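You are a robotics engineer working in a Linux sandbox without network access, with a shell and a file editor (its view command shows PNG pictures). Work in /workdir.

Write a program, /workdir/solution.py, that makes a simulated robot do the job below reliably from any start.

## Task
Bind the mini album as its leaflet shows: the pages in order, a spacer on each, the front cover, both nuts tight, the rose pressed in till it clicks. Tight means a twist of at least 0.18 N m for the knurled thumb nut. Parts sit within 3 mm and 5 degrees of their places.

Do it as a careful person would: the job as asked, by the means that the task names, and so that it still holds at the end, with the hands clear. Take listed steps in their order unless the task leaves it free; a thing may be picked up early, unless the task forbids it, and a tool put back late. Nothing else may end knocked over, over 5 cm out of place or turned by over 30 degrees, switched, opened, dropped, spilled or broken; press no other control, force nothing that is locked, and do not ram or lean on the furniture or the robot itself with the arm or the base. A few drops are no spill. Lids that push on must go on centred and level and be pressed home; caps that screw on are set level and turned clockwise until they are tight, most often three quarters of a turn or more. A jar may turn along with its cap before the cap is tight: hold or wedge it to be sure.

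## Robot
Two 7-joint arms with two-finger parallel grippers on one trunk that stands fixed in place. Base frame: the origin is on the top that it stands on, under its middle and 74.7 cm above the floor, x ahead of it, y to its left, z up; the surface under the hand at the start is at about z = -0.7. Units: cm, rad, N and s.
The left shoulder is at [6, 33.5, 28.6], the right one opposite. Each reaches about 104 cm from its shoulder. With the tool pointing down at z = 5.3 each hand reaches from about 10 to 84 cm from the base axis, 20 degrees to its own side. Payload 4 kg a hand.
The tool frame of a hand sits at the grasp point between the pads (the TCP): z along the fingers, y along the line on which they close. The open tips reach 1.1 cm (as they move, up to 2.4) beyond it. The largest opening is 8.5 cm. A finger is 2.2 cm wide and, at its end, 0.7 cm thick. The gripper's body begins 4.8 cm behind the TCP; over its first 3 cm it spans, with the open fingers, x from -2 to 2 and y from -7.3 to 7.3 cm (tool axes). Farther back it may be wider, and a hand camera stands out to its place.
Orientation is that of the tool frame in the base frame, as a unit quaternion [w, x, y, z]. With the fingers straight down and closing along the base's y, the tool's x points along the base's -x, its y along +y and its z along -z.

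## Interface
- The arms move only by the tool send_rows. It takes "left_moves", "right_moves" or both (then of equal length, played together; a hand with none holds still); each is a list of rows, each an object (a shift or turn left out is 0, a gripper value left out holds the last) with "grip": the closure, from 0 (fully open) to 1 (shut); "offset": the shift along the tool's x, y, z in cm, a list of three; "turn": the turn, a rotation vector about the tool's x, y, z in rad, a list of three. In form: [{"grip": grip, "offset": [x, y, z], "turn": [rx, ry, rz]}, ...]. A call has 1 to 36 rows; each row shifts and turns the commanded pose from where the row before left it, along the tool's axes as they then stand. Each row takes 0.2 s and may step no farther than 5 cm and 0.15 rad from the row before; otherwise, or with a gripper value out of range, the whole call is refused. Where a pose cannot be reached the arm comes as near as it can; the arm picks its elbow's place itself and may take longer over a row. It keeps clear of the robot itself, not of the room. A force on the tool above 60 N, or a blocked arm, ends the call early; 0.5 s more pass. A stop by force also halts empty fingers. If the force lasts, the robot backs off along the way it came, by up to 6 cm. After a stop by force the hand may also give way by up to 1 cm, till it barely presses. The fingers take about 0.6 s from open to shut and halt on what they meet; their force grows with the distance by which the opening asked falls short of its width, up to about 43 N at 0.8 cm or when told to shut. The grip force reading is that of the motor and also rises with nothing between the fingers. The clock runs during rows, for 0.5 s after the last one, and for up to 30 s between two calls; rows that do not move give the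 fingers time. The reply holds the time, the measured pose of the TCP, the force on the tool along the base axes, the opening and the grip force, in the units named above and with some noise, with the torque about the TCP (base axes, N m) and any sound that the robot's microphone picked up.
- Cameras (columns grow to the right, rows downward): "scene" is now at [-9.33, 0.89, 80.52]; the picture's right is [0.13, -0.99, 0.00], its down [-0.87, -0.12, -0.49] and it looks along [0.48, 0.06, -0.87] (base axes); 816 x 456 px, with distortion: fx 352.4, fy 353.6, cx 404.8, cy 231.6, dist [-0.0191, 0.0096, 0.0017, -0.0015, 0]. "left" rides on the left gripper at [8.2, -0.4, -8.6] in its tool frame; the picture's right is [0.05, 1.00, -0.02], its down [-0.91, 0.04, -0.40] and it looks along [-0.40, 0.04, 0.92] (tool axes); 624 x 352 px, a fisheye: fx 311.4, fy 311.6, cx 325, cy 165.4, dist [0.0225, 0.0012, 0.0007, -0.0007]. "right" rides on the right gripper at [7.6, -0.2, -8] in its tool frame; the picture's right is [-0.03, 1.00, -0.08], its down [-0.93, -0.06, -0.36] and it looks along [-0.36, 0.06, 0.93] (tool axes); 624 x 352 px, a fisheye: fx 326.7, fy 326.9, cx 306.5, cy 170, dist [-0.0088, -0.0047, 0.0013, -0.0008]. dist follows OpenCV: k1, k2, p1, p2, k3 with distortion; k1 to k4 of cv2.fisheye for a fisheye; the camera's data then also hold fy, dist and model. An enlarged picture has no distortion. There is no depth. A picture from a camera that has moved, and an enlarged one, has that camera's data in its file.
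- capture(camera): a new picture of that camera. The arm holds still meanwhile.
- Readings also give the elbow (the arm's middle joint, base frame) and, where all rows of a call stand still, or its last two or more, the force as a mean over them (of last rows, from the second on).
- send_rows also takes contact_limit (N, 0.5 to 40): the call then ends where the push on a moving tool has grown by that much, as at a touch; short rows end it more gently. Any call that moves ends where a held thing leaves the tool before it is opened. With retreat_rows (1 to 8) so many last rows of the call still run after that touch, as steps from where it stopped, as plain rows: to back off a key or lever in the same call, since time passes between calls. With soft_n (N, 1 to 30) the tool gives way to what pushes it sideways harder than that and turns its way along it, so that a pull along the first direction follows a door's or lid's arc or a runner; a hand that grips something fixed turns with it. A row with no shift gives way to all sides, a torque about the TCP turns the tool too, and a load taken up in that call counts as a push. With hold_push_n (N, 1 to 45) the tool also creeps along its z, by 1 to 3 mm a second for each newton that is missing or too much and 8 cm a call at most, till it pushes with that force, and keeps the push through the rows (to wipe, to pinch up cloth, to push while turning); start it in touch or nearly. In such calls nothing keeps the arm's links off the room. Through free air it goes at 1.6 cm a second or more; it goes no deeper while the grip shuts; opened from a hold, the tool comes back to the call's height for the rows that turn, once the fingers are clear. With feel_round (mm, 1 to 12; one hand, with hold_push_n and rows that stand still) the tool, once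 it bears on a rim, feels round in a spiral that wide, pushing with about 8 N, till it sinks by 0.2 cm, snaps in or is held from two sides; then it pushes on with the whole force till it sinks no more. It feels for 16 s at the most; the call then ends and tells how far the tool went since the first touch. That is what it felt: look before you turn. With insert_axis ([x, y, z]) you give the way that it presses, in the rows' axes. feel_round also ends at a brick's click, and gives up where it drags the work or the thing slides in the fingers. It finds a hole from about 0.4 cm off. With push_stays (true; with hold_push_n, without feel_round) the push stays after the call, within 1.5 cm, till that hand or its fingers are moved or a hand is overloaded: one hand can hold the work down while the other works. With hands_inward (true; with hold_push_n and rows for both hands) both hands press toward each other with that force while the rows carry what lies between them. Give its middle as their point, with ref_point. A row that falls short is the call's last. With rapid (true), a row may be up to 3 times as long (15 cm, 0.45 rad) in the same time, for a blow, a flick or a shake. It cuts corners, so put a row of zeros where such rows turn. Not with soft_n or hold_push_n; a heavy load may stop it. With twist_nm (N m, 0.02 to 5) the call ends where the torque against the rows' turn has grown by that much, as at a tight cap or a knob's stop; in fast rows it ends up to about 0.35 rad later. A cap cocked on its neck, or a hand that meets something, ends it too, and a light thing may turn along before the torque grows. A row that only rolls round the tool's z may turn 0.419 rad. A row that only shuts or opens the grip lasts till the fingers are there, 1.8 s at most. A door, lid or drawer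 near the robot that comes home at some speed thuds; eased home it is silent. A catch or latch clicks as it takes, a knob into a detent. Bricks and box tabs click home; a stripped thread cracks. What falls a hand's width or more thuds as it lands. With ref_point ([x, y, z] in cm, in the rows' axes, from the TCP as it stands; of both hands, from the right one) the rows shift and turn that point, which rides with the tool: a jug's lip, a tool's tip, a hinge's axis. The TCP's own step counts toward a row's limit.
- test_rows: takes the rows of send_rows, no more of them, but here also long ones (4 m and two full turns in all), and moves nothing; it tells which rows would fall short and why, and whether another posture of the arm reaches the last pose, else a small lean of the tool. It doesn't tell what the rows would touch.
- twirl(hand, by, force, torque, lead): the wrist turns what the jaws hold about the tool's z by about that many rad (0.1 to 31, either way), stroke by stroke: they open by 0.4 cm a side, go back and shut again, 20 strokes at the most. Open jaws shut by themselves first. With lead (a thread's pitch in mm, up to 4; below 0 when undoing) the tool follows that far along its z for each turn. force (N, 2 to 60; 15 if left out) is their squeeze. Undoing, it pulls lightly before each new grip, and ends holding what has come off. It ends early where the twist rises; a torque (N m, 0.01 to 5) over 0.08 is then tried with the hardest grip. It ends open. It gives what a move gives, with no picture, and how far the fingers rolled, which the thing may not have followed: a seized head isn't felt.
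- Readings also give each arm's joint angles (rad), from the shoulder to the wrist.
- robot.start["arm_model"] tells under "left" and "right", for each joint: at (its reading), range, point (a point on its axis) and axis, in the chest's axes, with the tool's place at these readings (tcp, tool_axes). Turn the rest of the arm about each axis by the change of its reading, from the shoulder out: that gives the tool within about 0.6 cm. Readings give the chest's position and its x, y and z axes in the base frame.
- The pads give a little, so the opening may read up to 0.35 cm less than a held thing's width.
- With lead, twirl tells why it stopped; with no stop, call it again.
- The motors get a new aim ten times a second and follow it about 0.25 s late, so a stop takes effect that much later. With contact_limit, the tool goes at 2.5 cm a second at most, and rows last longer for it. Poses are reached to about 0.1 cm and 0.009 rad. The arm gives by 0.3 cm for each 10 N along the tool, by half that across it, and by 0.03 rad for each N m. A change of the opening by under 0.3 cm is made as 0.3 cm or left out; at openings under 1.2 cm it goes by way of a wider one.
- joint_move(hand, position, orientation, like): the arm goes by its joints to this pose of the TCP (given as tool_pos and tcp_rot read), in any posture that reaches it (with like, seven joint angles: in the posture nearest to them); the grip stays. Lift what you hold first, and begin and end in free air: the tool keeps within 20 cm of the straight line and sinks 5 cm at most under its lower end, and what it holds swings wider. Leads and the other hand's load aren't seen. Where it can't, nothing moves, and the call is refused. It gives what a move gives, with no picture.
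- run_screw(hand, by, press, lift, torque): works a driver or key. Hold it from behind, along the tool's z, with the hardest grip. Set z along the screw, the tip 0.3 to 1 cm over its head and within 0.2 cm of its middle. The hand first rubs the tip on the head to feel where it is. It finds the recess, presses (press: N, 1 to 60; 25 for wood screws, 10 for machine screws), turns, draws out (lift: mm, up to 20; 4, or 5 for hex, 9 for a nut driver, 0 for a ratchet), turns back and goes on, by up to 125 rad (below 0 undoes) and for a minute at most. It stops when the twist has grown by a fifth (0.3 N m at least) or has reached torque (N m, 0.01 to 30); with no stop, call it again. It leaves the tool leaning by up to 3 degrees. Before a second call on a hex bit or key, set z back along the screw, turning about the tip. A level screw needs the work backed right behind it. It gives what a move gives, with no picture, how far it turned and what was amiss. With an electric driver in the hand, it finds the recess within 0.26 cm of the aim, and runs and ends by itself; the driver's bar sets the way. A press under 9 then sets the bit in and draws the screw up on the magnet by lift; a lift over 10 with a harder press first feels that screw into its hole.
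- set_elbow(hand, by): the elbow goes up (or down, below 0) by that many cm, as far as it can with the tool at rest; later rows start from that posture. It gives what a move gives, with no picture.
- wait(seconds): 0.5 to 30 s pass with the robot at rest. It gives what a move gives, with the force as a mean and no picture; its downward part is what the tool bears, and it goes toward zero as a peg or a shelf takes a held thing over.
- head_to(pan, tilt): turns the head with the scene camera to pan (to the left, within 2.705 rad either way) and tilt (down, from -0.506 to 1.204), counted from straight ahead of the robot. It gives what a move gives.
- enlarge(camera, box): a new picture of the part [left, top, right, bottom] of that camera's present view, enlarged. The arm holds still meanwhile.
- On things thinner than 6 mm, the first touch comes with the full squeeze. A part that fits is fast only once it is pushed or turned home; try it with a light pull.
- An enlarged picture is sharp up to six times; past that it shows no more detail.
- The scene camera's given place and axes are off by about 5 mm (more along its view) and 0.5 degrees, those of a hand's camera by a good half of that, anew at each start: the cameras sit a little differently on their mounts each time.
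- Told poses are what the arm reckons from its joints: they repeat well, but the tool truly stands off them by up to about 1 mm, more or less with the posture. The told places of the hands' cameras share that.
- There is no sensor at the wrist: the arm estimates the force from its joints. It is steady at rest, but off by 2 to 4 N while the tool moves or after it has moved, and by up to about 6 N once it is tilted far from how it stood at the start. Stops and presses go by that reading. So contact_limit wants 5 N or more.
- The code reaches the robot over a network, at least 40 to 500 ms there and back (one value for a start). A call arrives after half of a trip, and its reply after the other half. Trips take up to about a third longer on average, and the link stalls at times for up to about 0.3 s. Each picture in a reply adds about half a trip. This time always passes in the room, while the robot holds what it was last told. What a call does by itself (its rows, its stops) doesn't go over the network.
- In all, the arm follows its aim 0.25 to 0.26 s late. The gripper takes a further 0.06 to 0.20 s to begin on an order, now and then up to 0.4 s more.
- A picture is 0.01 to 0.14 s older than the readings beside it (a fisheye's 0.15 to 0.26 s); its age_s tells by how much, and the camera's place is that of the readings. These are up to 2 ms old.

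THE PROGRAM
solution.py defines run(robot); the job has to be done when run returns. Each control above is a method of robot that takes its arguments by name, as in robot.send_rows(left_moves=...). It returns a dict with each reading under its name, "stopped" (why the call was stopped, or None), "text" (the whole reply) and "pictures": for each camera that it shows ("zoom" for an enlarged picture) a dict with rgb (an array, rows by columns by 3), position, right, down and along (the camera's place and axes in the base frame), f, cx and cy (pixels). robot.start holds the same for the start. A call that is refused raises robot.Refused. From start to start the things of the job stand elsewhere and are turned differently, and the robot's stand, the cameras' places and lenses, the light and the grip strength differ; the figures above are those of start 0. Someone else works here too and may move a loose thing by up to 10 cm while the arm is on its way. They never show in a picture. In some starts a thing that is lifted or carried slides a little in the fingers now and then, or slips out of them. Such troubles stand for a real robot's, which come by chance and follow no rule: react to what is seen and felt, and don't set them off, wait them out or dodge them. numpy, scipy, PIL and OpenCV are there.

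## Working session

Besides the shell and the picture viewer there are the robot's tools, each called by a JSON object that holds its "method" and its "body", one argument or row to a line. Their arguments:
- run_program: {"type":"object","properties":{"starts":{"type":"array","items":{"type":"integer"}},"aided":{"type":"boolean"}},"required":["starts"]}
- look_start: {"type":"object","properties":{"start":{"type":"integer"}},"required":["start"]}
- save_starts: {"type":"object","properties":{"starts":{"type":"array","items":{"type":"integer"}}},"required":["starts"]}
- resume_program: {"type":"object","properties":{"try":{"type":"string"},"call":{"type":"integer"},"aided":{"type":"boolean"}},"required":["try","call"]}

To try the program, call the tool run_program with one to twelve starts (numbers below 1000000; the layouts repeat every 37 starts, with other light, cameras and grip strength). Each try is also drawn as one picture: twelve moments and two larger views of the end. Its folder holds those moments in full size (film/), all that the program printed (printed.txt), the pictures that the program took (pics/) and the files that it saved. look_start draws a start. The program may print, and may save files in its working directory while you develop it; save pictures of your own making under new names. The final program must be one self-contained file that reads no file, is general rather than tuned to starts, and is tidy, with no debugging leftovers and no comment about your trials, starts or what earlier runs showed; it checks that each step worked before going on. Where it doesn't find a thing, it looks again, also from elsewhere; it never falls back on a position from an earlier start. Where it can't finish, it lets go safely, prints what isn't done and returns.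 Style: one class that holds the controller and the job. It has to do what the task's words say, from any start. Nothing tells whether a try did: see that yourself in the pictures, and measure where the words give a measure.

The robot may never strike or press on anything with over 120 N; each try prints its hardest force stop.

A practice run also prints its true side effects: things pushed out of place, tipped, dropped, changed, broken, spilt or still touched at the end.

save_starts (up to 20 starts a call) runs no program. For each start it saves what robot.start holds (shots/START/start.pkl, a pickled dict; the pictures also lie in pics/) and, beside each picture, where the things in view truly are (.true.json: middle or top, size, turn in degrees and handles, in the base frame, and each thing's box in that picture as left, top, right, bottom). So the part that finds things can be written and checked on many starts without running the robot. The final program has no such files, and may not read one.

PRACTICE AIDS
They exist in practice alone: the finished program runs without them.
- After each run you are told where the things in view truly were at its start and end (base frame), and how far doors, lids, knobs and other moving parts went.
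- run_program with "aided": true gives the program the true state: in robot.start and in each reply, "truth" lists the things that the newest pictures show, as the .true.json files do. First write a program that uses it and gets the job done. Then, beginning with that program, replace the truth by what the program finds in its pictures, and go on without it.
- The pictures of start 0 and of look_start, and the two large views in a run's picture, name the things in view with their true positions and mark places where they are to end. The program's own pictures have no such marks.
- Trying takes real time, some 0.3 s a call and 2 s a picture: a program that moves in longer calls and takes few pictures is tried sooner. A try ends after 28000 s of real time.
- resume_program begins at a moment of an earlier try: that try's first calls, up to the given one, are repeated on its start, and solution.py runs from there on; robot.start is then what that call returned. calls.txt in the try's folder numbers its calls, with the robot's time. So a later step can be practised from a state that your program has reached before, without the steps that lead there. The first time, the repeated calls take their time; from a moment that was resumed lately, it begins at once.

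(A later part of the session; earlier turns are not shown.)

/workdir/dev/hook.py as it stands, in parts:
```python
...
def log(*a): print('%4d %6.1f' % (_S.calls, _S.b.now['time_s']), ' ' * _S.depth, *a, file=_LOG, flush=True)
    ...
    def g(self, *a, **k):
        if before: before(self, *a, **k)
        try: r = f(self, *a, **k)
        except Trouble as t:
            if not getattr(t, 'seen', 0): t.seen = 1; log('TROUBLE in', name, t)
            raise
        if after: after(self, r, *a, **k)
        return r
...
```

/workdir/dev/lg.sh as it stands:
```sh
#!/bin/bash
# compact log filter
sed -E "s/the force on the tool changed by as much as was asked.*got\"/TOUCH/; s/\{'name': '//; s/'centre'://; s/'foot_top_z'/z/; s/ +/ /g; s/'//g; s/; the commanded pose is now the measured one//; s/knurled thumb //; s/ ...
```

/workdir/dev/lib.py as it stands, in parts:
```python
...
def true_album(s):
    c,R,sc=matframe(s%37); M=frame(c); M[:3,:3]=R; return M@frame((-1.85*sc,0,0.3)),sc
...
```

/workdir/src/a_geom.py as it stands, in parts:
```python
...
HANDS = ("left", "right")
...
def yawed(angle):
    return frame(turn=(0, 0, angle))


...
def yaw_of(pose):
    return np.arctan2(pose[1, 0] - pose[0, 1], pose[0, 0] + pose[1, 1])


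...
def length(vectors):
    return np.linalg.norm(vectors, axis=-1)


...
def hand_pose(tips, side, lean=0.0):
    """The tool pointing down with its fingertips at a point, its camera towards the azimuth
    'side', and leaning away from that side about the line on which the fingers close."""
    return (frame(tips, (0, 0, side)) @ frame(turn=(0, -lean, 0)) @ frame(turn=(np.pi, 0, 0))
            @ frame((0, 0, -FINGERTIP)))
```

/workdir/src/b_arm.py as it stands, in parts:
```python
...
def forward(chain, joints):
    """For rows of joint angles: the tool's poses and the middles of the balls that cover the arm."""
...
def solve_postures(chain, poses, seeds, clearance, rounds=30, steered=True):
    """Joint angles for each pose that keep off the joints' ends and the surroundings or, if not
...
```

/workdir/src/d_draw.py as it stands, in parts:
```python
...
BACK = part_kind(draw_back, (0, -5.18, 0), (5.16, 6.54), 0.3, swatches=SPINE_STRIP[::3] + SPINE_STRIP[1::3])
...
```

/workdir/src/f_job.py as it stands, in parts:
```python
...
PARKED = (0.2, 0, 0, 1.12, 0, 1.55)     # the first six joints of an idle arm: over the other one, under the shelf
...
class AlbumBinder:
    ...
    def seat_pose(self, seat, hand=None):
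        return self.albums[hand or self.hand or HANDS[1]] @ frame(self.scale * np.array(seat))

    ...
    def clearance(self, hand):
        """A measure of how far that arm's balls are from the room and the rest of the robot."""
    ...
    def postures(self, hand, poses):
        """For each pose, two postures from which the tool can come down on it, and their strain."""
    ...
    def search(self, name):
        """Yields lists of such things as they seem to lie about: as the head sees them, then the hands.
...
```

```bash
cd /workdir && sed -n '/checkpoint 12 /,/checkpoint 13 /p;/checkpoint 15 /,/checkpoint 16 /p' runs/025_start119/log.txt | sed 's/ F \[.*\] Tz/ Tz/' | bash dev/lg.sh 125
```

```text
 469 701.1 ==== checkpoint 12 tightening the first nut 08:54:43 cpu 45
 472 703.5 look_at v121 nut [0.87] [-0.01 -0.01 0.59] [-0.001 0. -0. ] | album: [-3.26 -0.01 7.06] [-0.001 0. -0. ]
 472 703.5 inspect nut [-0.01 -0.01 0.59] [-0.001 0. -0. ] [(album, [29.1, 11.7, 6.1], -85.0, [5.3, 6.9], 2), (knurl, [25.3, 
 476 716.0 lower 3.21 short 0.00 [0.1, -2.4, 0.9] err [-0.003 -0.004 -0.069]
 477 718.9 roll 3.3 -2.50 -> -2.50 q7 1.87 q3 -0.98 w 3.31 0.1 Tz 0.0 tips [-3.26 0. 5.87] room 4.5
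 478 724.0 roll 2.1 5.00 -> 5.00 q7 -1.74 q3 1.25 w 2.41 17.2 Tz -0.14 tips [-3.31 0.06 5.73] room -8.9
 479 729.1 roll 3.3 -5.00 -> -5.00 q7 1.77 q3 -1.18 w 3.31 0.0 Tz -0.13 tips [-3.23 0.02 5.8 ] room 4.4
 480 734.4 roll 2.1 5.00 -> 5.00 q7 -1.77 q3 1.20 w 2.41 22.0 Tz -0.02 tips [-3.29 0.03 5.71] room -8.3
 481 739.4 roll 3.3 -5.00 -> -5.00 q7 1.78 q3 -1.15 w 3.31 0.0 Tz -0.06 tips [-3.22 0.03 5.85] room 4.4
 482 744.5 roll 2.1 5.00 -> 5.00 q7 -1.82 q3 1.09 w 2.41 21.0 Tz -0.01 tips [-3.3 -0. 5.77] room -8.9
 483 749.5 roll 3.3 -5.00 -> -5.00 q7 1.80 q3 -1.13 w 3.28 0.2 Tz -0.04 tips [-3.22 -0.02 5.89] room 4.4
 484 754.7 roll 2.1 5.00 -> 5.00 q7 -1.77 q3 1.20 w 2.31 13.3 Tz -0.15 tips [-3.32 0.06 5.76] room -8.3
 485 759.8 roll 3.3 -5.00 -> -5.00 q7 1.78 q3 -1.15 w 3.35 0.0 Tz -0.26 tips [-3.24 0. 5.87] room 4.5
 486 765.0 roll 2.1 5.00 -> 5.00 q7 -1.84 q3 1.06 w 2.31 22.6 Tz 0.04 tips [-3.27 0.03 5.79] room -9.2
 487 770.3 roll 3.3 -5.00 -> -5.00 q7 1.87 q3 -0.99 w 3.31 0.0 Tz -0.19 tips [-3.2 0.05 5.87] room 4.5
 488 775.6 roll 2.1 5.00 -> 5.00 q7 -1.74 q3 1.25 w 2.31 22.9 Tz 0.01 tips [-3.25 0.06 5.77] room -8.8
 489 780.6 roll 3.3 -5.00 -> -5.00 q7 1.78 q3 -1.18 w 3.35 0.0 Tz -0.14 tips [-3.17 0.01 5.77] room 4.4
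 490 785.8 roll 2.1 5.00 -> 5.00 q7 -1.76 q3 1.20 w 2.31 22.0 Tz -0.05 tips [-3.31 0.04 5.75] room -8.3
 491 791.0 roll 3.3 -5.00 -> -5.00 q7 1.77 q3 -1.18 w 3.35 0.0 Tz -0.07 tips [-3.22 0.03 5.81] room 4.4
 492 796.0 roll 2.1 5.00 -> 5.00 q7 -1.76 q3 1.19 w 2.31 21.5 Tz 0.0 tips [-3.27 0.06 5.74] room -8.2
 494 798.5 roll 0.0 0.03 -> 0.03 q7 -1.78 q3 1.19 w 2.31 81.4 Tz 0.07 tips [-3.29 -0.03 5.74] room -8.2
 495 799.7 is_tight False -0.03
 496 804.6 roll 3.3 -5.00 -> -5.00 q7 1.76 q3 -1.15 w 3.28 0.0 Tz -0.2 tips [-3.21 0.05 5.89] room 4.4
 497 809.9 roll 2.1 5.00 -> 5.00 q7 -1.84 q3 1.09 w 2.41 18.7 Tz -0.03 tips [-3.25 0.05 5.86] room -8.9
 499 812.5 roll 0.0 0.03 -> 0.03 q7 -1.87 q3 1.09 w 2.37 82.0 Tz 0.04 tips [-3.26 0.03 5.74] room -8.7
 500 813.6 is_tight False -0.04
 501 818.5 roll 3.3 -5.00 -> -5.00 q7 1.76 q3 -1.09 w 3.31 0.1 Tz -0.05 tips [-3.22 -0.01 5.82] room 4.4
 502 823.7 roll 2.1 5.00 -> 5.00 q7 -1.88 q3 1.07 w 2.37 23.2 Tz 0.03 tips [-3.23 0.02 5.83] room -9.1
 504 826.3 roll 0.0 0.03 -> 0.03 q7 -1.90 q3 1.07 w 2.37 81.3 Tz 0.01 tips [-3.22 0.01 5.76] room -9.0
 505 827.4 is_tight False -0.02
 506 832.3 roll 3.3 -5.00 -> -5.00 q7 1.68 q3 -1.19 w 3.31 0.0 Tz -0.2 tips [-3.21 0.04 5.81] room 4.4
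 507 837.3 roll 2.1 5.00 -> 5.00 q7 -1.88 q3 1.13 w 2.37 16.7 Tz -0.19 tips [-3.23 0.04 5.82] room -8.4
 509 839.9 roll 0.0 0.03 -> 0.03 q7 -1.90 q3 1.13 w 2.37 82.0 Tz -0.26 tips [-3.28 0.02 5.77] room -8.4
 510 841.0 is_tight False -0.27
 511 845.8 roll 3.3 -5.00 -> -5.00 q7 1.66 q3 -1.19 w 3.31 0.1 Tz 0.04 tips [-3.22 -0.02 5.83] room 4.4
 512 850.8 roll 2.1 5.00 -> 5.00 q7 -1.89 q3 1.16 w 2.37 16.5 Tz 0.0 tips [-3.24 -0. 5.86] room -7.9
 514 853.4 roll 0.0 0.03 -> 0.03 q7 -1.91 q3 1.16 w 2.31 81.6 Tz 0.1 tips [-3.24 -0.01 5.76] room -7.8
 515 854.7 is_tight False 0.03
 516 859.5 roll 3.3 -5.00 -> -5.00 q7 1.70 q3 -1.07 w 3.28 0.1 Tz -0.05 tips [-3.19 -0.01 5.84] room 4.5
 517 864.5 roll 2.1 5.00 -> 5.00 q7 -1.94 q3 1.11 w 2.31 16.7 Tz -0.15 tips [-3.26 -0.01 5.87] room -8.6
 519 867.2 roll 0.0 0.03 -> 0.03 q7 -1.95 q3 1.11 w 2.31 81.6 Tz 0.14 tips [-3.25 -0.01 5.76] room -8.5
 521 870.3 roll 0.0 0.04 -> 0.04 q7 -1.98 q3 1.12 w 2.27 81.6 Tz 0.38 tips [-3.24 0.01 5.75] room -8.5
 522 871.4 is_tight True -0.07
 524 875.2 roll 3.3 -2.50 -> -2.50 q7 -0.69 q3 -0.83 w 3.28 0.0 Tz 0.04 tips [-3.13 -0.02 9.06] room 7.4
 527 877.9 look_at v122 nut [0.93] [-0.01 0.04 -0.03] [0. -0.002 0. ] | album: [-3.26 0.04 6.44] [0. -0.002 0. ]
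 527 877.9 inspect nut [-0.01 0.04 -0.03] [0. -0.002 0. ] [(album, [29.0, 11.7, 6.2], -86.0, [5.4, 6.9], 2), (knurl, [25.4, 1
 527 877.9 ==== checkpoint 13 setting on the second nut 09:11:17 cpu 46
 597 1041.0 ==== checkpoint 15 trying the first nut again 09:26:32 cpu 51
 605 1056.9 look_at v133 nut [0.91] [-0.02 0.07 -0.06] [-0.001 0. -0. ] | album: [-3.27 0.07 6.41] [-0.001 0. -0. ]
 605 1056.9 inspect nut [-0.02 0.07 -0.06] [-0.001 0. -0. ] [(album, [29.0, 11.7, 6.1], -86.0, [5.5, 6.7], 0), (knurl, [25.4,
 609 1069.5 lower 3.21 short 0.00 [1.2, -0.8, 1.7] err [-0.022 -0.056 -0.009]
 611 1071.9 roll 0.0 0.03 -> 0.03 q7 -0.03 q3 -0.02 w 2.41 81.9 Tz 0.1 tips [-3.27 -0.02 5.84] room 4.4
 612 1073.0 is_tight False 0.01
 613 1076.0 roll 3.3 -2.50 -> -2.50 q7 1.84 q3 -0.98 w 3.31 0.1 Tz -0.07 tips [-3.25 0.05 5.87] room 4.5
 614 1081.0 roll 2.1 5.00 -> 5.00 q7 -1.88 q3 1.01 w 2.41 18.5 Tz -0.25 tips [-3.26 0.03 5.83] room -9.4
 616 1083.6 roll 0.0 0.03 -> 0.03 q7 -1.90 q3 1.01 w 2.37 81.9 Tz -0.18 tips [-3.23 0.04 5.73] room -9.3
 617 1084.7 is_tight False -0.26
 618 1089.6 roll 3.3 -5.00 -> -5.00 q7 1.72 q3 -1.16 w 3.31 0.0 Tz -0.13 tips [-3.12 -0.02 5.84] room 4.4
 619 1094.6 roll 2.1 5.00 -> 5.00 q7 -1.80 q3 1.24 w 2.37 19.2 Tz -0.16 tips [-3.25 0.04 5.89] room -8.7
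 621 1097.2 roll 0.0 0.03 -> 0.03 q7 -1.83 q3 1.24 w 2.37 81.5 Tz -0.09 tips [-3.26 0.03 5.79] room -8.7
 622 1098.3 is_tight False -0.11
 623 1103.2 roll 3.3 -5.00 -> -5.00 q7 1.78 q3 -1.00 w 3.31 0.2 Tz -0.34 tips [-3.21 0.01 5.81] room 4.4
 624 1108.6 roll 2.1 5.00 -> 5.00 q7 -1.86 q3 1.19 w 2.37 21.5 Tz -0.06 tips [-3.24 0.03 5.85] room -8.1
 626 1111.8 roll 0.0 0.03 -> 0.03 q7 -1.88 q3 1.19 w 2.37 81.7 Tz -0.2 tips [-3.23 0.03 5.79] room -8.1
 627 1112.9 is_tight False -0.2
 628 1117.7 roll 3.3 -5.00 -> -5.00 q7 1.65 q3 -1.21 w 3.28 0.1 Tz 0.0 tips [-3.23 0.03 5.87] room 4.5
 629 1122.9 roll 2.1 5.00 -> 5.00 q7 -1.95 q3 1.05 w 2.37 19.3 Tz -0.21 tips [-3.25 0.01 5.84] room -9.2
 631 1125.7 roll 0.0 0.03 -> 0.03 q7 -1.96 q3 1.05 w 2.31 81.6 Tz -0.04 tips [-3.26 0.01 5.79] room -9.1
 632 1127.4 is_tight False -0.14
 633 1132.3 roll 3.3 -5.00 -> -5.00 q7 1.73 q3 -0.99 w 3.28 0.1 Tz -0.11 tips [-3.24 0.03 5.93] room 4.5
 634 1137.3 roll 2.1 5.00 -> 5.00 q7 -1.90 q3 1.22 w 2.31 15.7 Tz -0.23 tips [-3.25 0.03 5.89] room -8.5
 636 1140.1 roll 0.0 0.03 -> 0.03 q7 -1.91 q3 1.22 w 2.31 81.4 Tz 0.03 tips [-3.24 0.05 5.77] room -8.6
 638 1142.7 roll 0.0 0.04 -> 0.04 q7 -1.94 q3 1.23 w 2.27 82.0 Tz 0.22 tips [-3.23 0.06 5.77] room -8.6
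 639 1143.8 is_tight True -0.26
 641 1148.3 roll 3.3 -2.50 -> -2.50 q7 -0.63 q3 -0.70 w 3.28 0.2 Tz -0.04 tips [-3.35 -0.01 9.04] room 7.3
 644 1151.6 look_at v134 nut [0.93] [0.02 0.03 -0.03] [-0. -0.001 0. ] | album: [-3.23 0.03 6.44] [-0. -0.001 0. ]
 644 1151.6 inspect nut [0.02 0.03 -0.03] [-0. -0.001 0. ] [(album, [29.1, 11.7, 6.1], -86.0, [5.5, 6.7], 0), (knurl, [25.4, 
 644 1151.6 ==== checkpoint 16 trying the second nut again 09:38:26 cpu 52
```

```bash
cd /workdir && python3 - <<'E'
import re,glob
for f in sorted(glob.glob('/workdir/runs/025_*/log.txt')):
    out=[];room=[];nips=[];y=[]
    for l in open(f):
        if 'checkpoint' in l and re.search('tightening|trying',l): out.append('\n   '+l.split()[4]+':')
        m=re.search(r'roll ([\d.]+) ([-\d.]+) -> .* Tz ([-\d.]+) .*room ([-\d.]+)',l)
        if m:
            room.append(float(m[4]))
            if m[1]=='0.0': nips.append(float(m[3]))
            elif float(m[2])>1: out.append('.')
        m=re.search(r'is_tight (\w+) ([-\d.]+)',l)
        if m: out.append('/'.join('%.0f'%(100*(n-float(m[2]))) for n in nips)+m[1][0]); nips=[]
        if 'inspect nut' in l and out and not out[-1].startswith(' y'): out.append(' y'+','.join(re.findall(r"'knurl', \[.*?\], ([-\d]+)",l))+' ')
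    print(f[-16:-8],'room',min(room),''.join(out))
E
```

```text
start112 room -0.1 
   12: y146 .......5F.54T y-161 
   14: y-161,142 .......6F.58T y-161,-164 
   15: y-161,-164 60T y-161,-164 
   16: y-161,-164 58T y-161,-164 
start113 room -4.0 
   12: y136 ..........40T y104 
   14: y104,-134 ..........70T y104,-166 
   15: y104,-166 43T y104,-166 
   16: y104,-166 81T y104,-166 
start115 room -11.8 
   12: y30 .........36/44T y130 
   14: y130,-34 ........5F.65T y130,67 
   15: y130,67 41T y130,67 
   16: y130,67 74T y130,67 
start117 room -4.9 
   12: y-39 .........47T y-61 
   14: y22,-60 .........79T y0,-60 
   15: y0,-60 28/74T y0,-61 
   16: y0,-61 79T y0,-61 
start118 room -7.9 
   12: y-121 ..........75T y145 
   14: y145,-64 ..........75T y145,-158 
   15: y145,-158 58T y145,-158 
   16: y145,-158 40T y145,-158 
start119 room -9.4 
   12: y13 ........10F.8F.3F.1F.7F.21/45T y-157 
   14: y-157,-117 ........5F.22/62T y-157,73 
   15: y-157,73 9F.8F.2F.0F.10F.29/48T y-157,73 
   16: y-157,73 70T y-157,73 
start120 room -8.1 
   12: y-65 ......-3/9F.44/30/-1F.5F.7/37T y-87 
   14: y19,-87 .....4F.6F.65T y-3,-87 
   15: y-3,-87 
start121 room -8.1 
   12: y-7 ........5F.38T y-65 
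   14: y-65,-6 .........10F.25/23/34T y-65,-63 
   15: y-65,-63 38T y-65,-63 
   16: y-65,-63 29T y-65,-63 
start122 room -11.4 
   12: y-69 .......8F.55T y64 
   14: y-25,64 .......7F.29T y108,64 
   15: y108,64 54T y108,64 
   16: y108,64 36/33T y108,64 
start123 room -8.8 
   12: y-98 .......9F.50T y-145 
   14: y-11,-145 .......5F.31T y-58,-145 
   15: y-58,-145 48T y-58,-145 
   16: y-58,-145 38T y-58,-145 
```

```bash
cd /workdir && grep -m3 "room -1[01]" runs/025_start115/log.txt | bash dev/lg.sh 140; cat > /tmp/r.py <<'E'
exec(open('/workdir/dev/lib.py').read())
d=pickle.load(open('runs/025_start120/state_592.pkl','rb')); b=AlbumBinder.__new__(AlbumBinder); b.__dict__.update(d)
for h in HANDS: b.now[h+'_joint angles']=[*PARKED,0]
for s in (4,8,0,9,29):
  A,b.scale=true_album(s); b.albums=dict.fromkeys(HANDS,A); b.bench=b.seat_pose(BACK.middle)
  for hand in HANDS:
    seat=np.array([-3.234,0,6.43]); t=(b.seat_pose(seat)[:3,3]-b.chains[hand].points[1])[:2]
    pose=b.seat_pose(seat-(0,0,.68))@hand_pose((0,0,0),np.arctan2(t[1],t[0])-yaw_of(b.bench))
    q,st=b.postures(hand,[pose]); q0=q[0][st[0].argmin()]; out=[]
    for sg in (-1,1):
        q=q0; G=[]
        for a in np.arange(0,2.6,0.25):
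            q=solve_postures(b.chains[hand],[pose@yawed(sg*a)],[q],b.clearance(hand),8,False)[0][0]
            B=forward(b.chains[hand],q)[1]; g=b.clearance(hand)(B)[0]; G.append(g.min())
        out.append('%s ball %d %s q7 %.1f'%(np.round(G[4::2]),g.argmin(),B[0,g.argmin()].round(),q[6]))
    print(s,hand,'%.0f'%length(t),*out)
E
python3 /tmp/r.py
```

```text
 463 631.6 roll 2.2 5.00 -> 5.00 q7 -1.58 q3 1.20 w 2.44 16.8 F [-0.3, -2.2, 1.3] Tz 0.08 tips [-3.39 -0.01 6.03] room -10.2
 465 641.5 roll 2.2 5.00 -> 5.00 q7 -1.52 q3 1.27 w 2.44 17.3 F [-1.3, -1.9, 0.1] Tz 0.21 tips [-3.4 0.03 5.96] room -11.8
 467 650.8 roll 2.2 5.00 -> 5.00 q7 -1.54 q3 1.25 w 2.44 16.7 F [-0.8, -1.4, -2.6] Tz 0.07 tips [-3.39 -0.01 6. ] room -11.3
4 left 41 [ 4.  3.  1. -1.] ball 2 [ 7.  8. 62.] q7 -1.9 [4. 4. 4. 4.] ball 12 [27. -1. 13.] q7 2.0
4 right 35 [4. 4. 4. 4.] ball 13 [27. -7. 13.] q7 1.9 [4. 4. 4. 2.] ball 2 [  8. -12.  65.] q7 -1.9
8 left 29 [4. 4. 4. 4.] ball 12 [29. 12. 13.] q7 -1.9 [4. 4. 4. 4.] ball 12 [26. 15. 13.] q7 1.9
8 right 49 [4. 4. 4. 4.] ball 13 [27.  8. 13.] q7 2.0 [ 4.  1. -1. -3.] ball 2 [ 7. -4. 59.] q7 -2.0
0 left 33 [4. 4. 4. 4.] ball 12 [33.  9. 13.] q7 -1.9 [4. 4. 4. 4.] ball 13 [29.  5. 13.] q7 1.9
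0 right 48 [4. 4. 4. 4.] ball 13 [31.  5. 13.] q7 2.0 [ 4.  4.  2. -1.] ball 2 [ 9. -5. 60.] q7 -2.0
9 left 26 [4. 4. 4. 4.] ball 12 [30. 18. 14.] q7 -1.9 [4. 4. 4. 4.] ball 13 [27. 13. 14.] q7 1.9
9 right 54 [4. 4. 4. 4.] ball 13 [29. 14. 14.] q7 2.1 [ 3.  1. -1. -3.] ball 2 [ 8. -2. 57.] q7 -2.1
29 left 44 [ 4.  4.  1. -1.] ball 2 [ 8.  7. 61.] q7 -2.0 [4. 4. 4. 4.] ball 12 [29. -2. 13.] q7 2.0
29 right 35 [4. 4. 4. 4.] ball 13 [28. -9. 13.] q7 1.9 [4. 4. 4. 3.] ball 2 [ 10. -12.  65.] q7 -1.9
```

```bash
cd /workdir && wc -l src/*.py && cat src/f_job.py
```

```text
   84 src/a_geom.py
  118 src/b_arm.py
   73 src/c_see.py
  186 src/d_draw.py
  251 src/e_find.py
  773 src/f_job.py
 1485 total
# ---------------------------------------------------------------- the job

PARKED = (0.2, 0, 0, 1.12, 0, 1.55)     # the first six joints of an idle arm: over the other one, under the shelf
CLEAR_HEIGHT = 9.0                      # fingertips this far above the back cover carry a part over the posts
LEAFLET_FOOT, LEAFLET_LEAN, LEAFLET_TOP = 17.0, 0.32, 29.0
SIDE_WALLS, BACK_WALL = 57.5, 38.0
ELBOW_ROOM = 28.0                       # an arm turns its hand freely from this far off its shoulder on
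STROKE = 5.0                            # how far the hand turns a nut with one grip
TIGHT = 0.28                            # the twist that a nut has to withstand: 0.18 N m and a margin
FIRM = 48.0                             # the hardest push on the rose
HOVER = 0.35                            # from this far above, a part is lowered onto the posts or into the bezel
HANGING = 0.27                          # a part that is seen this far above its seat may have caught on a post
NUDGES = 0.04 * np.array([(0, 0), (0, 0), (1, 0), (-1, 0), (0, 1), (0, -1)])
ATTEMPTS = 12


class Trouble(Exception):
    """A step didn't work out."""


class AlbumBinder:
    def __init__(self, robot):
        self.robot = robot
        self.now = dict(robot.start)
        chest = frame(self.now["chest position"])
        chest[:3, :3] = np.array(self.now["chest axes"]).T
        self.chains = {hand: arm_chain(self.now["arm_model"][hand], chest) for hand in HANDS}
        self.lenses = {camera: view_of(picture) for camera, picture in self.now["pictures"].items()}
        self.mounts = {hand: inverse(self.tool(hand)) @ self.lenses[hand].told for hand in HANDS}
        self.corrections = {camera: np.eye(4) for camera in self.lenses}
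        self.whites = {camera: lens.white for camera, lens in self.lenses.items()}
        self.hand = None        # the hand at work; the other one is parked
        self.aim = None         # its commanded pose
        self.load = None        # what it holds
        self.bench = frame()    # the middle of the back cover
        self.albums = {}        # the back cover's pose as each hand reckons it
        self.scale = 1.035
        self.offered = set()    # the seats to which a part has been brought
        self.laid = {}          # the names of the parts that are in the album, by their seats
        self.vacated = []       # the places of the bench where spacers lay
        self.last_seen = None   # where the part of the present step last was
        self.spares = []        # the poses of others like it, which are left alone while there is hope for that one
        self.attempted = []     # the hands and poses with which it has been reached for
        self.clicked = False    # whether it has been heard to click

    # ------------------------------------------------------------ readings and pictures

    def call(self, control, **arguments):
        try:
            reply = getattr(self.robot, control)(**arguments)
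        except self.robot.Refused as refusal:
            raise Trouble(f"{control} was refused: {refusal}") from refusal
        self.now.update(reply)
        self.clicked |= bool(re.search("heard:.*(snap|click)", reply["text"]))
        return reply

    def tool(self, hand=None):
        hand = hand or self.hand
        turn = Rotation.from_quat(np.roll(self.now[f"{hand}_tcp_rot"], -1)).as_rotvec()
        return frame(self.now[f"{hand}_tool_pos"], turn)

    def joints(self, hand=None):
        return np.array(self.now[f"{hand or self.hand}_joint angles"])

    def opening(self):
        return self.now[f"{self.hand}_width"]

    def seat_pose(self, seat, hand=None):
        return self.albums[hand or self.hand or HANDS[1]] @ frame(self.scale * np.array(seat))

    def look(self, camera, plane, half):
        """An enlarged picture of the patch that spans 'half' about a pose."""
        lens = self.lenses[camera]
        if camera in HANDS:
            self.call("wait", seconds=0.5)
            lens.pose = self.tool(camera) @ self.mounts[camera]
        half = np.broadcast_to(half, 2)
        pixels = project(lens, apply(plane, [(*(half * signs), 0) for signs in product((-1, 0, 1), repeat=2)]))
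        size = np.array(lens.rgb.shape[1::-1])
        low = np.clip(pixels.min(0), 0, size - 40)
        box = [int(value) for value in (*low, *np.clip(pixels.max(0), low + 40, size))]
        picture = self.call("enlarge", camera=camera, box=box)["pictures"]["zoom"]
        view = view_of(picture, self.corrections[camera], self.whites[camera])
        if camera in HANDS:
            view.hidden = behind_fingers(view, self.tool(), self.opening())
        return view

    def turn_head(self, point):
        x, y, z = point - self.lenses["scene"].pose[:3, 3]
        self.call("head_to", pan=float(np.arctan2(y, x)), tilt=float(min(1.2, np.arctan2(-z, np.hypot(x, y)))))
        self.lenses["scene"] = view_of(self.call("capture", camera="scene")["pictures"]["scene"])

    # ------------------------------------------------------------ moving

    def stack_height(self):
        return self.scale * max((seat[2] for seat, name in self.laid.items() if name != "nut"), default=0)

    def from_album(self, points):
        """How far points are from the stack of pages."""
        x, y, z = np.moveaxis(apply(inverse(self.bench), points), -1, 0)
        half = self.scale * BACK.half
        return length(np.stack([np.abs(x) - half[0], np.abs(y) - half[1], z - self.stack_height()], -1).clip(0))

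    def clearance(self, hand):
        """A measure of how far that arm's balls are from the room and the rest of the robot."""
        (parked_tool,), (parked_balls,) = forward(self.chains[other_hand(hand)], [*PARKED, 0])
        fixed = [*TRUNK_BALLS, *np.column_stack([parked_balls, BALL_RADII]), (*parked_tool[:3, 3], 7),
                 *((*chain.points[1, :2], z, 6.5) for chain in self.chains.values() for z in (4, 12, 20, 29))]
        fixed += [(*apply(album, self.scale * (hole + (0, 0, POST_HEIGHT))), 0)
                  for hole in HOLES for album in self.albums.values()]
        fixed, to_bench = np.array(fixed), inverse(self.bench)

        def gaps(balls):
            x, y, z = np.moveaxis(apply(to_bench, balls), -1, 0)
            leaflets = np.maximum((LEAFLET_FOOT - x) * np.cos(LEAFLET_LEAN) + z * np.sin(LEAFLET_LEAN), z - LEAFLET_TOP)
            robot = (cdist(balls.reshape(-1, 3), fixed[:, :3]) - fixed[:, 3]).min(1).reshape(x.shape)
            room = [SIDE_WALLS - np.abs(y), BACK_WALL - x, z - 1, leaflets, self.from_album(balls), robot]
            return np.min(room, 0) - BALL_RADII

        return gaps

    def cleared(self, pose):
        """The tool's pose raised, if need be, till it can pass over everything on the bench."""
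        return raised(pose, max(0, self.bench[2, 3] + CLEAR_HEIGHT - apply(pose, (0, 0, FINGERTIP))[2]))

    def postures(self, hand, poses):
        """For each pose, two postures from which the tool can come down on it, and their strain."""
        chain, gaps = self.chains[hand], self.clearance(hand)
        seeds = [seed for pose in poses for seed in first_guesses(chain, pose)]
        lows, highs = np.repeat(poses, 2, 0), np.repeat([self.cleared(pose) for pose in poses], 2, 0)
        low, low_strain = solve_postures(chain, lows, seeds, gaps)
        risen, risen_strain = solve_postures(chain, highs, low, gaps, 8, steered=False)
        high, high_strain = solve_postures(chain, highs, low, gaps, 8)
        sunk_strain = solve_postures(chain, lows, high, gaps, 8, steered=False)[1]
        strains = np.array([low_strain + risen_strain, high_strain + sunk_strain]) / 2
        return np.where(strains.argmin(0)[:, None], high, risen).reshape(-1, 2, 7), strains.min(0).reshape(-1, 2)

    def route(self, start, goal, depth=3):
        """Postures by which the arm gets from one to another, touching nothing and keeping its height."""
        chain, gaps = self.chains[self.hand], self.clearance(self.hand)
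        path = np.linspace(start, goal, 21)
        tools, balls = forward(chain, path)
        tips = tools[:, :3, 3] + FINGERTIP * tools[:, :3, 2]
        room = gaps(balls).min(1)
        ends = tips[[0, -1], 2]
        free = room.min() > min(2, room[0] - 0.4, room[-1] - 0.4)
        high = tips[:, 2].min() > min(*ends, self.bench[2, 3] + CLEAR_HEIGHT) - 0.6
        if free and high and (depth == 0 or tips[:, 2].max() < ends.max() + 3):
            return [goal]
        if depth == 0:
            return None
        straight = frame((tips[0] + tips[-1]) / 2 - tips[10]) @ tools[10]
        detours = sorted(product((0, 6, -6, 12, -12), (0, 6, -6), (0, 5, 12)), key=length)
        vias, strain = solve_postures(chain, [frame(detour) @ straight for detour in detours],
                                      [path[10]] * len(detours), gaps, 15)
        cost = strain + length(detours)
        for via in vias[[i for i in np.argsort(cost)[:3] if np.isfinite(cost[i])]]:
            first = self.route(start, via, depth - 1)
            second = first and self.route(via, goal, depth - 1)
            if second:
                return first + second
        return [goal] if free and high else None

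    def swing(self, joints, pose=None):
        """Moves the arm by its joints. Where that is refused, the hand goes a little way straight for the next try."""
        pose = forward(self.chains[self.hand], joints)[0][0] if pose is None else pose
        quaternion = np.roll(Rotation.from_matrix(pose[:3, :3]).as_quat(), 1)
        try:
            reply = self.call("joint_move", hand=self.hand, position=pose[:3, 3].tolist(),
                              orientation=quaternion.tolist(), like=list(map(float, joints)))
        except Trouble:
            self.aim = self.tool()
            self.slide(frame((pose - self.aim)[:3, 3] / max(1, apart(pose, self.aim) / 5)) @ self.aim)
            raise
        self.arrived(reply, pose)
        if reply["stopped"]:
            raise Trouble(f"the {self.hand} arm was stopped: {reply['stopped']}")

    def arrived(self, reply, pose):
        self.aim = self.tool() if reply["stopped"] else pose
        if self.load and self.opening() < self.load.width - 0.6:
            name, self.load, self.last_seen = self.load.name, None, self.tool()[:3, 3]
            raise Trouble(f"the {name} has slipped out of the fingers")

    def travel(self, hand, joints, pose=None):
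        if hand != self.hand:
            self.park()
            self.hand = hand
        route = self.route(self.joints(), np.array(joints))
        if not route:
            raise Trouble(f"the {hand} arm has no free way")
        for via in route[:-1]:
            self.swing(via)
        self.swing(joints, pose)

    def park(self):
        if self.hand:
            self.travel(self.hand, [*PARKED, np.clip(self.joints()[6], -2.5, 2.5)])
            self.hand = None

    def go_over(self, poses, hands=HANDS):
        """Brings a hand over the pose that is easiest to reach, and gives that pose."""
        choices = []
        for hand in hands:
            joints, strain = self.postures(hand, poses)
            cost = strain + 2 * np.abs(joints - self.joints(hand)).max(-1)
            best = np.unravel_index(cost.argmin(), cost.shape)
            choices.append((cost[best], hand, joints[best], poses[best[0]]))
        cost, hand, joints, pose = min(choices, key=lambda choice: choice[0])
        if not np.isfinite(cost):
            raise Trouble("a place is out of reach")
        self.travel(hand, joints, self.cleared(pose))
        return pose

    def reach_over(self, point, sides):
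        """Brings a hand, if it can the one at work, over a point of the album; gives the tool's pose on that point."""
        first = self.hand or HANDS[1]
        for hand in (first, other_hand(first)):
            poses = [self.seat_pose(point, hand) @ hand_pose((0, 0, 0), side) for side in sides]
            if np.isfinite(self.postures(hand, poses)[1]).any():
                break
        return self.go_over(poses, [hand])

    def play(self, rows, **options):
        return self.call("send_rows", **{f"{self.hand}_moves": rows}, **options)

    def slide(self, pose, step=2.0, **options):
        """Moves the tool in a straight line; tells whether it went all the way."""
        turn = turn_of(inverse(self.aim) @ pose)
        count = int(np.clip(np.ceil(max(apart(self.aim, pose) / step, length(turn) / 0.1)), 1, 36))
        shift = (pose - self.aim)[:3, 3] / count
        shifts = [shift @ (self.aim @ frame(turn=turn * i / count))[:3, :3] for i in range(count)]
        reply = self.play(rows_of(shifts, [turn / count] * count), **options)
        self.arrived(reply, pose)
        return not reply["stopped"]

    def roll(self, opening, angle):
        """Sets the fingers and turns the tool about its axis, following the thread; gives how far it turned."""
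        count = int(abs(angle) / 0.41) + 1
        shift, turn = np.array([0, 0, angle * PITCH / (2 * np.pi)]), np.array([0, 0, angle])
        reply = self.play([grip_row(opening), *rows_of([shift / count] * count, [turn / count] * count)])
        if reply["stopped"]:
            angle = angle / 2 + yaw_of(inverse(self.aim @ yawed(angle / 2)) @ self.tool())
        self.arrived(reply, self.aim @ frame(shift, turn))
        return angle

    def lower(self, depth, limit=7, up=(0, 0, 1)):
        """Lowers the tool by that much or till it bears on something; gives by how much it fell short."""
        goal, short = frame(-depth * np.array(up)) @ self.aim, depth
        for attempt in range(5):
            self.slide(goal, min(0.4, 0.1 + apart(self.aim, goal) / 12), contact_limit=limit)
            before, short = short, (self.aim - goal)[:3, 3] @ up
            if short < 0.15 or attempt and short > before - 0.1:
                break
        return short

    def push(self, force):
        """Presses down harder and harder, till it clicks or that force is reached, and eases off again."""
        for _ in range(12):
            if not self.slide(raised(self.aim, -0.2)) or self.clicked or self.now[f"{self.hand}_ft_force"][2] > force:
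                break
        self.slide(self.tool(), 0.5)

    def open_to(self, opening):
        self.play([grip_row(opening)])

    # ------------------------------------------------------------ getting to know the bench

    def find_album(self):
        for self.hand in HANDS:
            self.swing([*PARKED, np.clip(self.joints()[6], -2.5, 2.5)])
        self.hand = None
        for x, y in product((33, 50), (0, 25, -25)):
            patch = frame((x, y, 0.5))
            self.turn_head(patch[:3, 3])
            view = self.look("scene", patch, (17, 27))
            guess = patch @ frame(-BACK.middle)
            for album, *_ in find(view, "back cover", guess, self.scale, (13, 22), 0.6, (2, 3, 0.003, 0.1)):
< truncated lines 287-468 >
....name][0]
        width = self.scale * kind.width
        self.last_seen = apply(plan.pose, self.scale * kind.middle)
        self.open_to(width + (1.4 if kind.card else 0.8))
        self.slide(plan.pose @ raised(plan.grasp, 2))
        play = (0.5, 0.1, 0.005 if kind.round else 0.05, 0.1 if kind.symmetry else 0.001)
        seen = self.look_at(name, plan.pose, 0.1, play)
        if not seen:
            raise Trouble(f"the {name} is no longer where it was")
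        pose = levelled(seen.pose, self.scale * kind.grip) if tilt_of(seen.pose) < 0.03 else seen.pose
        self.slide(pose @ raised(plan.grasp, 1.2))
        short = self.lower(1.2, 6, pose[:3, 2])
        if short > 0.25:
            raise Trouble(f"the fingers met something above the {name}")
        if short > 0:
            self.slide(raised(self.aim, 0.1))
        self.open_to(0)
        if abs(self.opening() - width) > (1.2 if kind is PAGE else 0.5):
            raise Trouble(f"the fingers didn't get the {name}")
        self.load = SimpleNamespace(name=name, kind=kind, width=self.opening(), hold=inverse(self.tool()) @ pose,
                                    home=self.aim, turn=plan.turn)
        self.slide(raised(self.cleared(self.aim), max(kind.half) * np.sin(tilt_of(pose))), 1.0)

    def put_down(self, tool):
        self.go_over([tool], [self.hand])
        self.lower((self.aim - tool)[2, 3] + 0.05, 6)
        self.release()

    def fetch(self, name, seat, seen=None):
        """Picks up a thing of that name; one that lies on another face is first turned over, a quarter at a time."""
        for _ in range(6):
            plan = self.approach(name, seat, seen)
            if self.last_seen is None:
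                self.spares = plan.spares
                self.vacated += [(inverse(self.bench) @ plan.pose)[:2, 3]] * (name == "spacer")
            self.pick_up(plan)
            if plan.name == name:
                return
            self.put_down(plan.goal)
            self.open_to(FULL_OPENING)
            seen = self.look_around(name, plan.place)
        raise Trouble(f"the {name} doesn't come to lie the right way up")

    # ------------------------------------------------------------ putting a part in

    def look_at_load(self):
        """Takes note of how the load sits in the fingers; gives the share of its drawing that shows."""
        load = self.load
        play = (0.3, 0.15, 0.08, 0.1) if load.kind.symmetry else (0.3, 0.02, 0.01, 0.001)
        seen = self.look_at(load.name, self.tool() @ load.hold, 0.4, play)
        if not seen:
            return 0.0
        load.hold = inverse(self.tool()) @ seen.pose
        return seen.share

    def line_up(self, goal):
        """Brings the load just above a pose; gives the share of its drawing that shows there."""
        self.slide(raised(goal, 1.2) @ inverse(self.load.hold), 1.0)
        share = self.look_at_load()
        if not share:
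            raise Trouble(f"the {self.load.name} doesn't sit in the fingers as it should")
        self.slide(raised(goal, HOVER) @ inverse(self.load.hold))
        return share

    def carry_beside(self, goal):
        """Brings the load above and a little beyond its goal, so that the camera sees both."""
        over = raised(goal, 1.5) @ inverse(self.load.hold)
        camera = over[:3, 0] * (1, 1, 0) / length(over[:2, 0])
        aside = -3 * camera - bool(self.load.kind.symmetry) * 3 * abs(camera @ self.bench[:3, 0]) * self.bench[:3, 1]
        self.go_over([frame(aside) @ over], [self.hand])
        self.look_at_load()

    def shift_album(self, off):
        """Takes note that the album stands that far off its known pose."""
        shift = frame((*off[:2, 3], 0), (0, 0, yaw_of(off)))
        self.albums = {hand: album @ shift for hand, album in self.albums.items()}

    def find_posts(self, seat, half):
        """Looks where exactly the posts about a seat stand."""
        album, play = self.albums[self.hand], (0.1, 0.02, 0.001, 0.005)
        for reach in (0, 1):
            view = self.look(self.hand, self.seat_pose((*seat[:2], POST_HEIGHT - 0.5)), np.add(half, reach))
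            shifts = product(np.linspace(-reach, reach, 8 * reach + 1), repeat=2)
            fits = [fit(view, POSTS, album @ frame((x, y, 0)), self.scale, play, (0.15, 0.1, 0.05)) for x, y in shifts]
            posts = max(fits, key=lambda seen: seen.share)
            if posts.share > LIKELY:
                return self.shift_album(inverse(album) @ posts.pose)

    def thread(self, seat):
        """Brings the load over the posts and lowers it along them; where it catches or bends, it is
        lifted off again and set over by a hair."""
        load = self.load
        tips = (*seat[:2], POST_HEIGHT + load.kind.thickness)
        self.carry_beside(self.seat_pose(tips) @ yawed(load.turn))
        self.offered.add(tuple(seat))
        self.find_posts(seat, (4.3, 1.2) if load.kind.symmetry else 3)
        for nudge in NUDGES:
            goal = self.seat_pose(tips) @ frame((*nudge, 0), (0, 0, load.turn))
            share = self.line_up(goal)
            self.lower(HOVER + 0.7)
            unbent = self.look_at_load() > 0.87 * share
            height = apply(self.tool() @ load.hold, self.scale * load.kind.holes)[:, 2].max()
            if unbent and height < goal[2, 3] - 0.25:
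                if self.lower(max(0, height - self.seat_pose(seat)[2, 3]) + 0.02, 8) < 0.3:
                    return
        raise Trouble(f"the {load.name} doesn't go onto the posts")

    def release(self):
        width, self.load = self.load.width, None
        self.open_to(width + 1.0)
        self.slide(self.cleared(raised(self.aim, 4)))

    def inspect(self, name, seat, needed=LIKELY):
        """How far the thing of that name is off its seat, as a pose; None if it isn't there."""
        kind = THINGS[name][0]
        play = (0.5, 0.5, 0.1, 0.1) if kind.symmetry else (0.2, 0.5, 0.005, 0.001)
        above = (*(seat + kind.grip)[:2], CLEAR_HEIGHT)
        there = self.hand and length((self.aim - self.seat_pose(above))[:2, 3]) < 2
        for sides in [[]] * bool(there) + [[np.pi / 2], [0, np.pi], [np.pi / 4, -np.pi / 4]]:
            try:
                if sides:
                    self.reach_over(above, sides)
            except Trouble:
                continue
            self.open_to(FULL_OPENING)
            seen = self.look_at(name, self.seat_pose(seat), 0.1, play, needed)
            if seen and length((seen.pose - self.seat_pose(seat))[:2, 3]) < 0.8:
                return inverse(self.seat_pose(seat)) @ seen.pose
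        return None

    def press_on(self, point, force, rubs=()):
        """Presses on a point of the album with the shut fingertips; gives how far above it they stopped."""
        pose = self.reach_over(point, (0, np.pi))
        self.open_to(0)
        self.lower((self.aim - pose)[2, 3] + 0.5)
        pressed = raised(self.aim, -0.15)
        for rub in rubs:
            self.slide(frame((*rub, 0)) @ pressed, 0.1)
        self.push(force)
        height = (self.aim - pose)[2, 3]
        self.slide(self.cleared(raised(self.aim, 3)))
        return height

    def goes_down(self, seat, off):
        """Whether a part that is seen that far off its seat is down on it, if need be after a light press."""
        return off[2, 3] <= HANGING or self.press_on(seat, 6, 7 * NUDGES[2:]) <= 0.2

    def lay_in(self, name, seat):
        """Sees to it that a thing of that name lies on the posts, as far down as it goes."""
        off = self.inspect(name, seat) if tuple(seat) in self.offered else None
        if off is None or not self.goes_down(seat, off):
            self.laid.pop(tuple(seat), None)
            self.fetch(name, seat, None if off is None else Sighting(self.seat_pose(seat) @ off, 1, name))
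            self.thread(seat)
            self.release()
            off = self.inspect(name, seat)
            if off is None:
                raise Trouble(f"the {name} isn't on the posts")
            if not self.goes_down(seat, off):
                raise Trouble(f"the {name} doesn't go all the way down")
        self.laid[tuple(seat)] = name

    # ------------------------------------------------------------ the nuts

    def set_on_nut(self, seat, cover_seat):
        """A mishap with the first nut may have knocked the loose cover off, so that is seen to first."""
        if self.attempted and "nut" not in self.laid.values():
            self.lay_in("front cover", cover_seat)
        self.lay_in("nut", seat + (0, 0, NUT_RISE))

    def twist(self):
        return self.now[f"{self.hand}_ft_torque"][2]

    def is_tight(self, free):
        """Nips the nut with a firm grip; the twist that it bears is what ends when the fingers open."""
        self.open_to(free)
        for angle in (0.027, 0.035, 0.045, 0.06, 0.1):
            self.roll(0, angle)
            if self.opening() < NUT.width - 0.6:
                raise Trouble("the fingers don't find the nut")
            held = self.twist()
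            self.open_to(free)
            held -= self.twist()
            if not 0.1 < held < TIGHT:
                break
        return held >= TIGHT

    def tighten(self, seat):
        """Turns the nut on that post clockwise, stroke by stroke, till it is tight."""
        off = self.inspect("nut", seat)
        if off is not None and length(off[:2, 3]) > 0.2:
            self.shift_album(off)
        free_run = 0 if off is None else (off[2, 3] - 0.1) * 2 * np.pi / PITCH
        towards = {hand: (self.seat_pose(seat)[:3, 3] - self.chains[hand].points[1])[:2] for hand in HANDS}
        hand = max(HANDS, key=lambda hand: min(length(towards[hand]), ELBOW_ROOM) + (hand == self.hand))
        middle = np.arctan2(*towards[hand][::-1]) - yaw_of(self.bench)
        tool = self.go_over([self.seat_pose(seat - (0, 0, 0.68), hand) @ hand_pose((0, 0, 0), middle)], [hand])
        light, free = self.scale * NUT.width + np.array([-0.3, 0.9])
        self.open_to(free)
        if self.lower((self.aim - tool)[2, 3]) > 0.2:
            raise Trouble("the fingers don't get round the nut")
        wound = 0.0
        for _ in range(20):
            if free_run <= 0 and self.is_tight(free):
                break
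            if wound > -STROKE / 4:
                wound += self.roll(free, -STROKE / 2 - wound)
            turned = self.roll(light, STROKE / 2 - wound)
            wound, free_run = wound + turned, free_run - turned
        else:
            raise Trouble("the nut doesn't come tight")
        self.slide(self.cleared(self.aim))
        self.roll(free, -wound)
        off = self.inspect("nut", seat)
        if off is None or abs(off[2, 3]) > 0.25:
            raise Trouble("the nut isn't down on the cover")

    # ------------------------------------------------------------ the rose

    def enter_bezel(self, cover_seat):
        """Brings the rose over the cover's bezel and pushes it in."""
        on_rim = frame(self.scale * (BEZEL + (0, 0, BEZEL_HEIGHT + ROSE.thickness)))
        self.carry_beside(self.seat_pose(cover_seat) @ on_rim)
        cover = self.look_at("front cover", self.seat_pose(cover_seat), 0.05, (0.3, 0.3, 0.05, 0.05))
        if not cover:
            raise Trouble("the bezel isn't to be seen")
        self.line_up(cover.pose @ on_rim)
        if self.lower(HOVER + 0.8) > 0.55 and not self.clicked:
            self.play([{}] * 5, hold_push_n=10, feel_round=3, insert_axis=(-self.aim[2, :3]).tolist())
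            self.aim = self.tool()
            if (cover.pose @ on_rim - self.aim @ self.load.hold)[2, 3] < 0.25 and not self.clicked:
                raise Trouble("the rose doesn't go into the bezel")
        self.push(FIRM)

    def press_rose(self, cover_seat):
        seat = cover_seat + BEZEL + (0, 0, BEZEL_HEIGHT + ROSE.thickness - 0.6)
        if tuple(seat) not in self.offered or self.inspect("rose", seat, 0.4) is None:
            self.fetch("rose", seat)
            self.offered.add(tuple(seat))
            self.enter_bezel(cover_seat)
            self.release()
            if self.inspect("rose", seat, 0.4) is None:
                raise Trouble("the rose isn't in the bezel")
        if not self.clicked:
            self.press_on(seat + (0, 0, 0.4), FIRM)
        if not self.clicked:
            raise Trouble("the rose hasn't clicked")

    # ------------------------------------------------------------ going on after trouble

    def back_off(self):
        """Lifts the hand clear, puts back what it still holds, and parks the arm."""
        if not self.hand:
            return
        if not self.load:
            self.open_to(self.opening() + 1)
        self.aim = self.tool()
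        self.slide(self.cleared(self.aim), 1.0)
        if self.load:
            self.put_down(self.load.home)
        self.park()

    def persist(self, step, *arguments):
        """Tries a step till it has worked."""
        self.last_seen, self.attempted, self.clicked = None, [], False
        for attempt in range(ATTEMPTS):
            if attempt in (0, ATTEMPTS // 2):
                self.spares = []
            try:
                if attempt:
                    self.back_off()
                return step(*arguments)
            except Trouble as trouble:
                if attempt == ATTEMPTS - 1:
                    raise
                print(f"Trying again: {trouble}.")

    def stand_clear(self):
        for _ in range(3):
            try:
                return self.back_off()
            except Trouble as trouble:
                print(f"The hand isn't clear yet: {trouble}.")

    # ------------------------------------------------------------ the whole job

    def steps(self, order):
        """What is to be done, in turn: the words for each step, its method and its arguments."""
        steps, top = [], np.zeros(3)
        for name in [*(name for page in order for name in (page, "spacer")), "front cover"]:
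            top = top + (0, 0, THINGS[name][0].thickness)
            steps.append((f"laying in the {name}", self.lay_in, name, top))
        nuts = list(zip(("first", "second"), top + HOLES + (0, 0, NUT.thickness)))
        for which, seat in nuts:
            steps.append((f"setting on the {which} nut", self.set_on_nut, seat, top))
            steps.append((f"tightening the {which} nut", self.tighten, seat))
        steps += [(f"trying the {which} nut again", self.tighten, seat) for which, seat in nuts]
        return steps + [("pressing in the rose", self.press_rose, top)]

    def bind(self):
        to_do = [("the whole job",)]
        try:
            to_do = self.steps(self.persist(self.survey))
            while to_do:
                self.persist(*to_do[0][1:])
                to_do.pop(0)
            print("The album is bound.")
        except Trouble as trouble:
            print(f"Giving up, as {trouble}. Not done: {', '.join(words for words, *_ in to_do)}.")
        self.stand_clear()


def run(robot):
    AlbumBinder(robot).bind()
```

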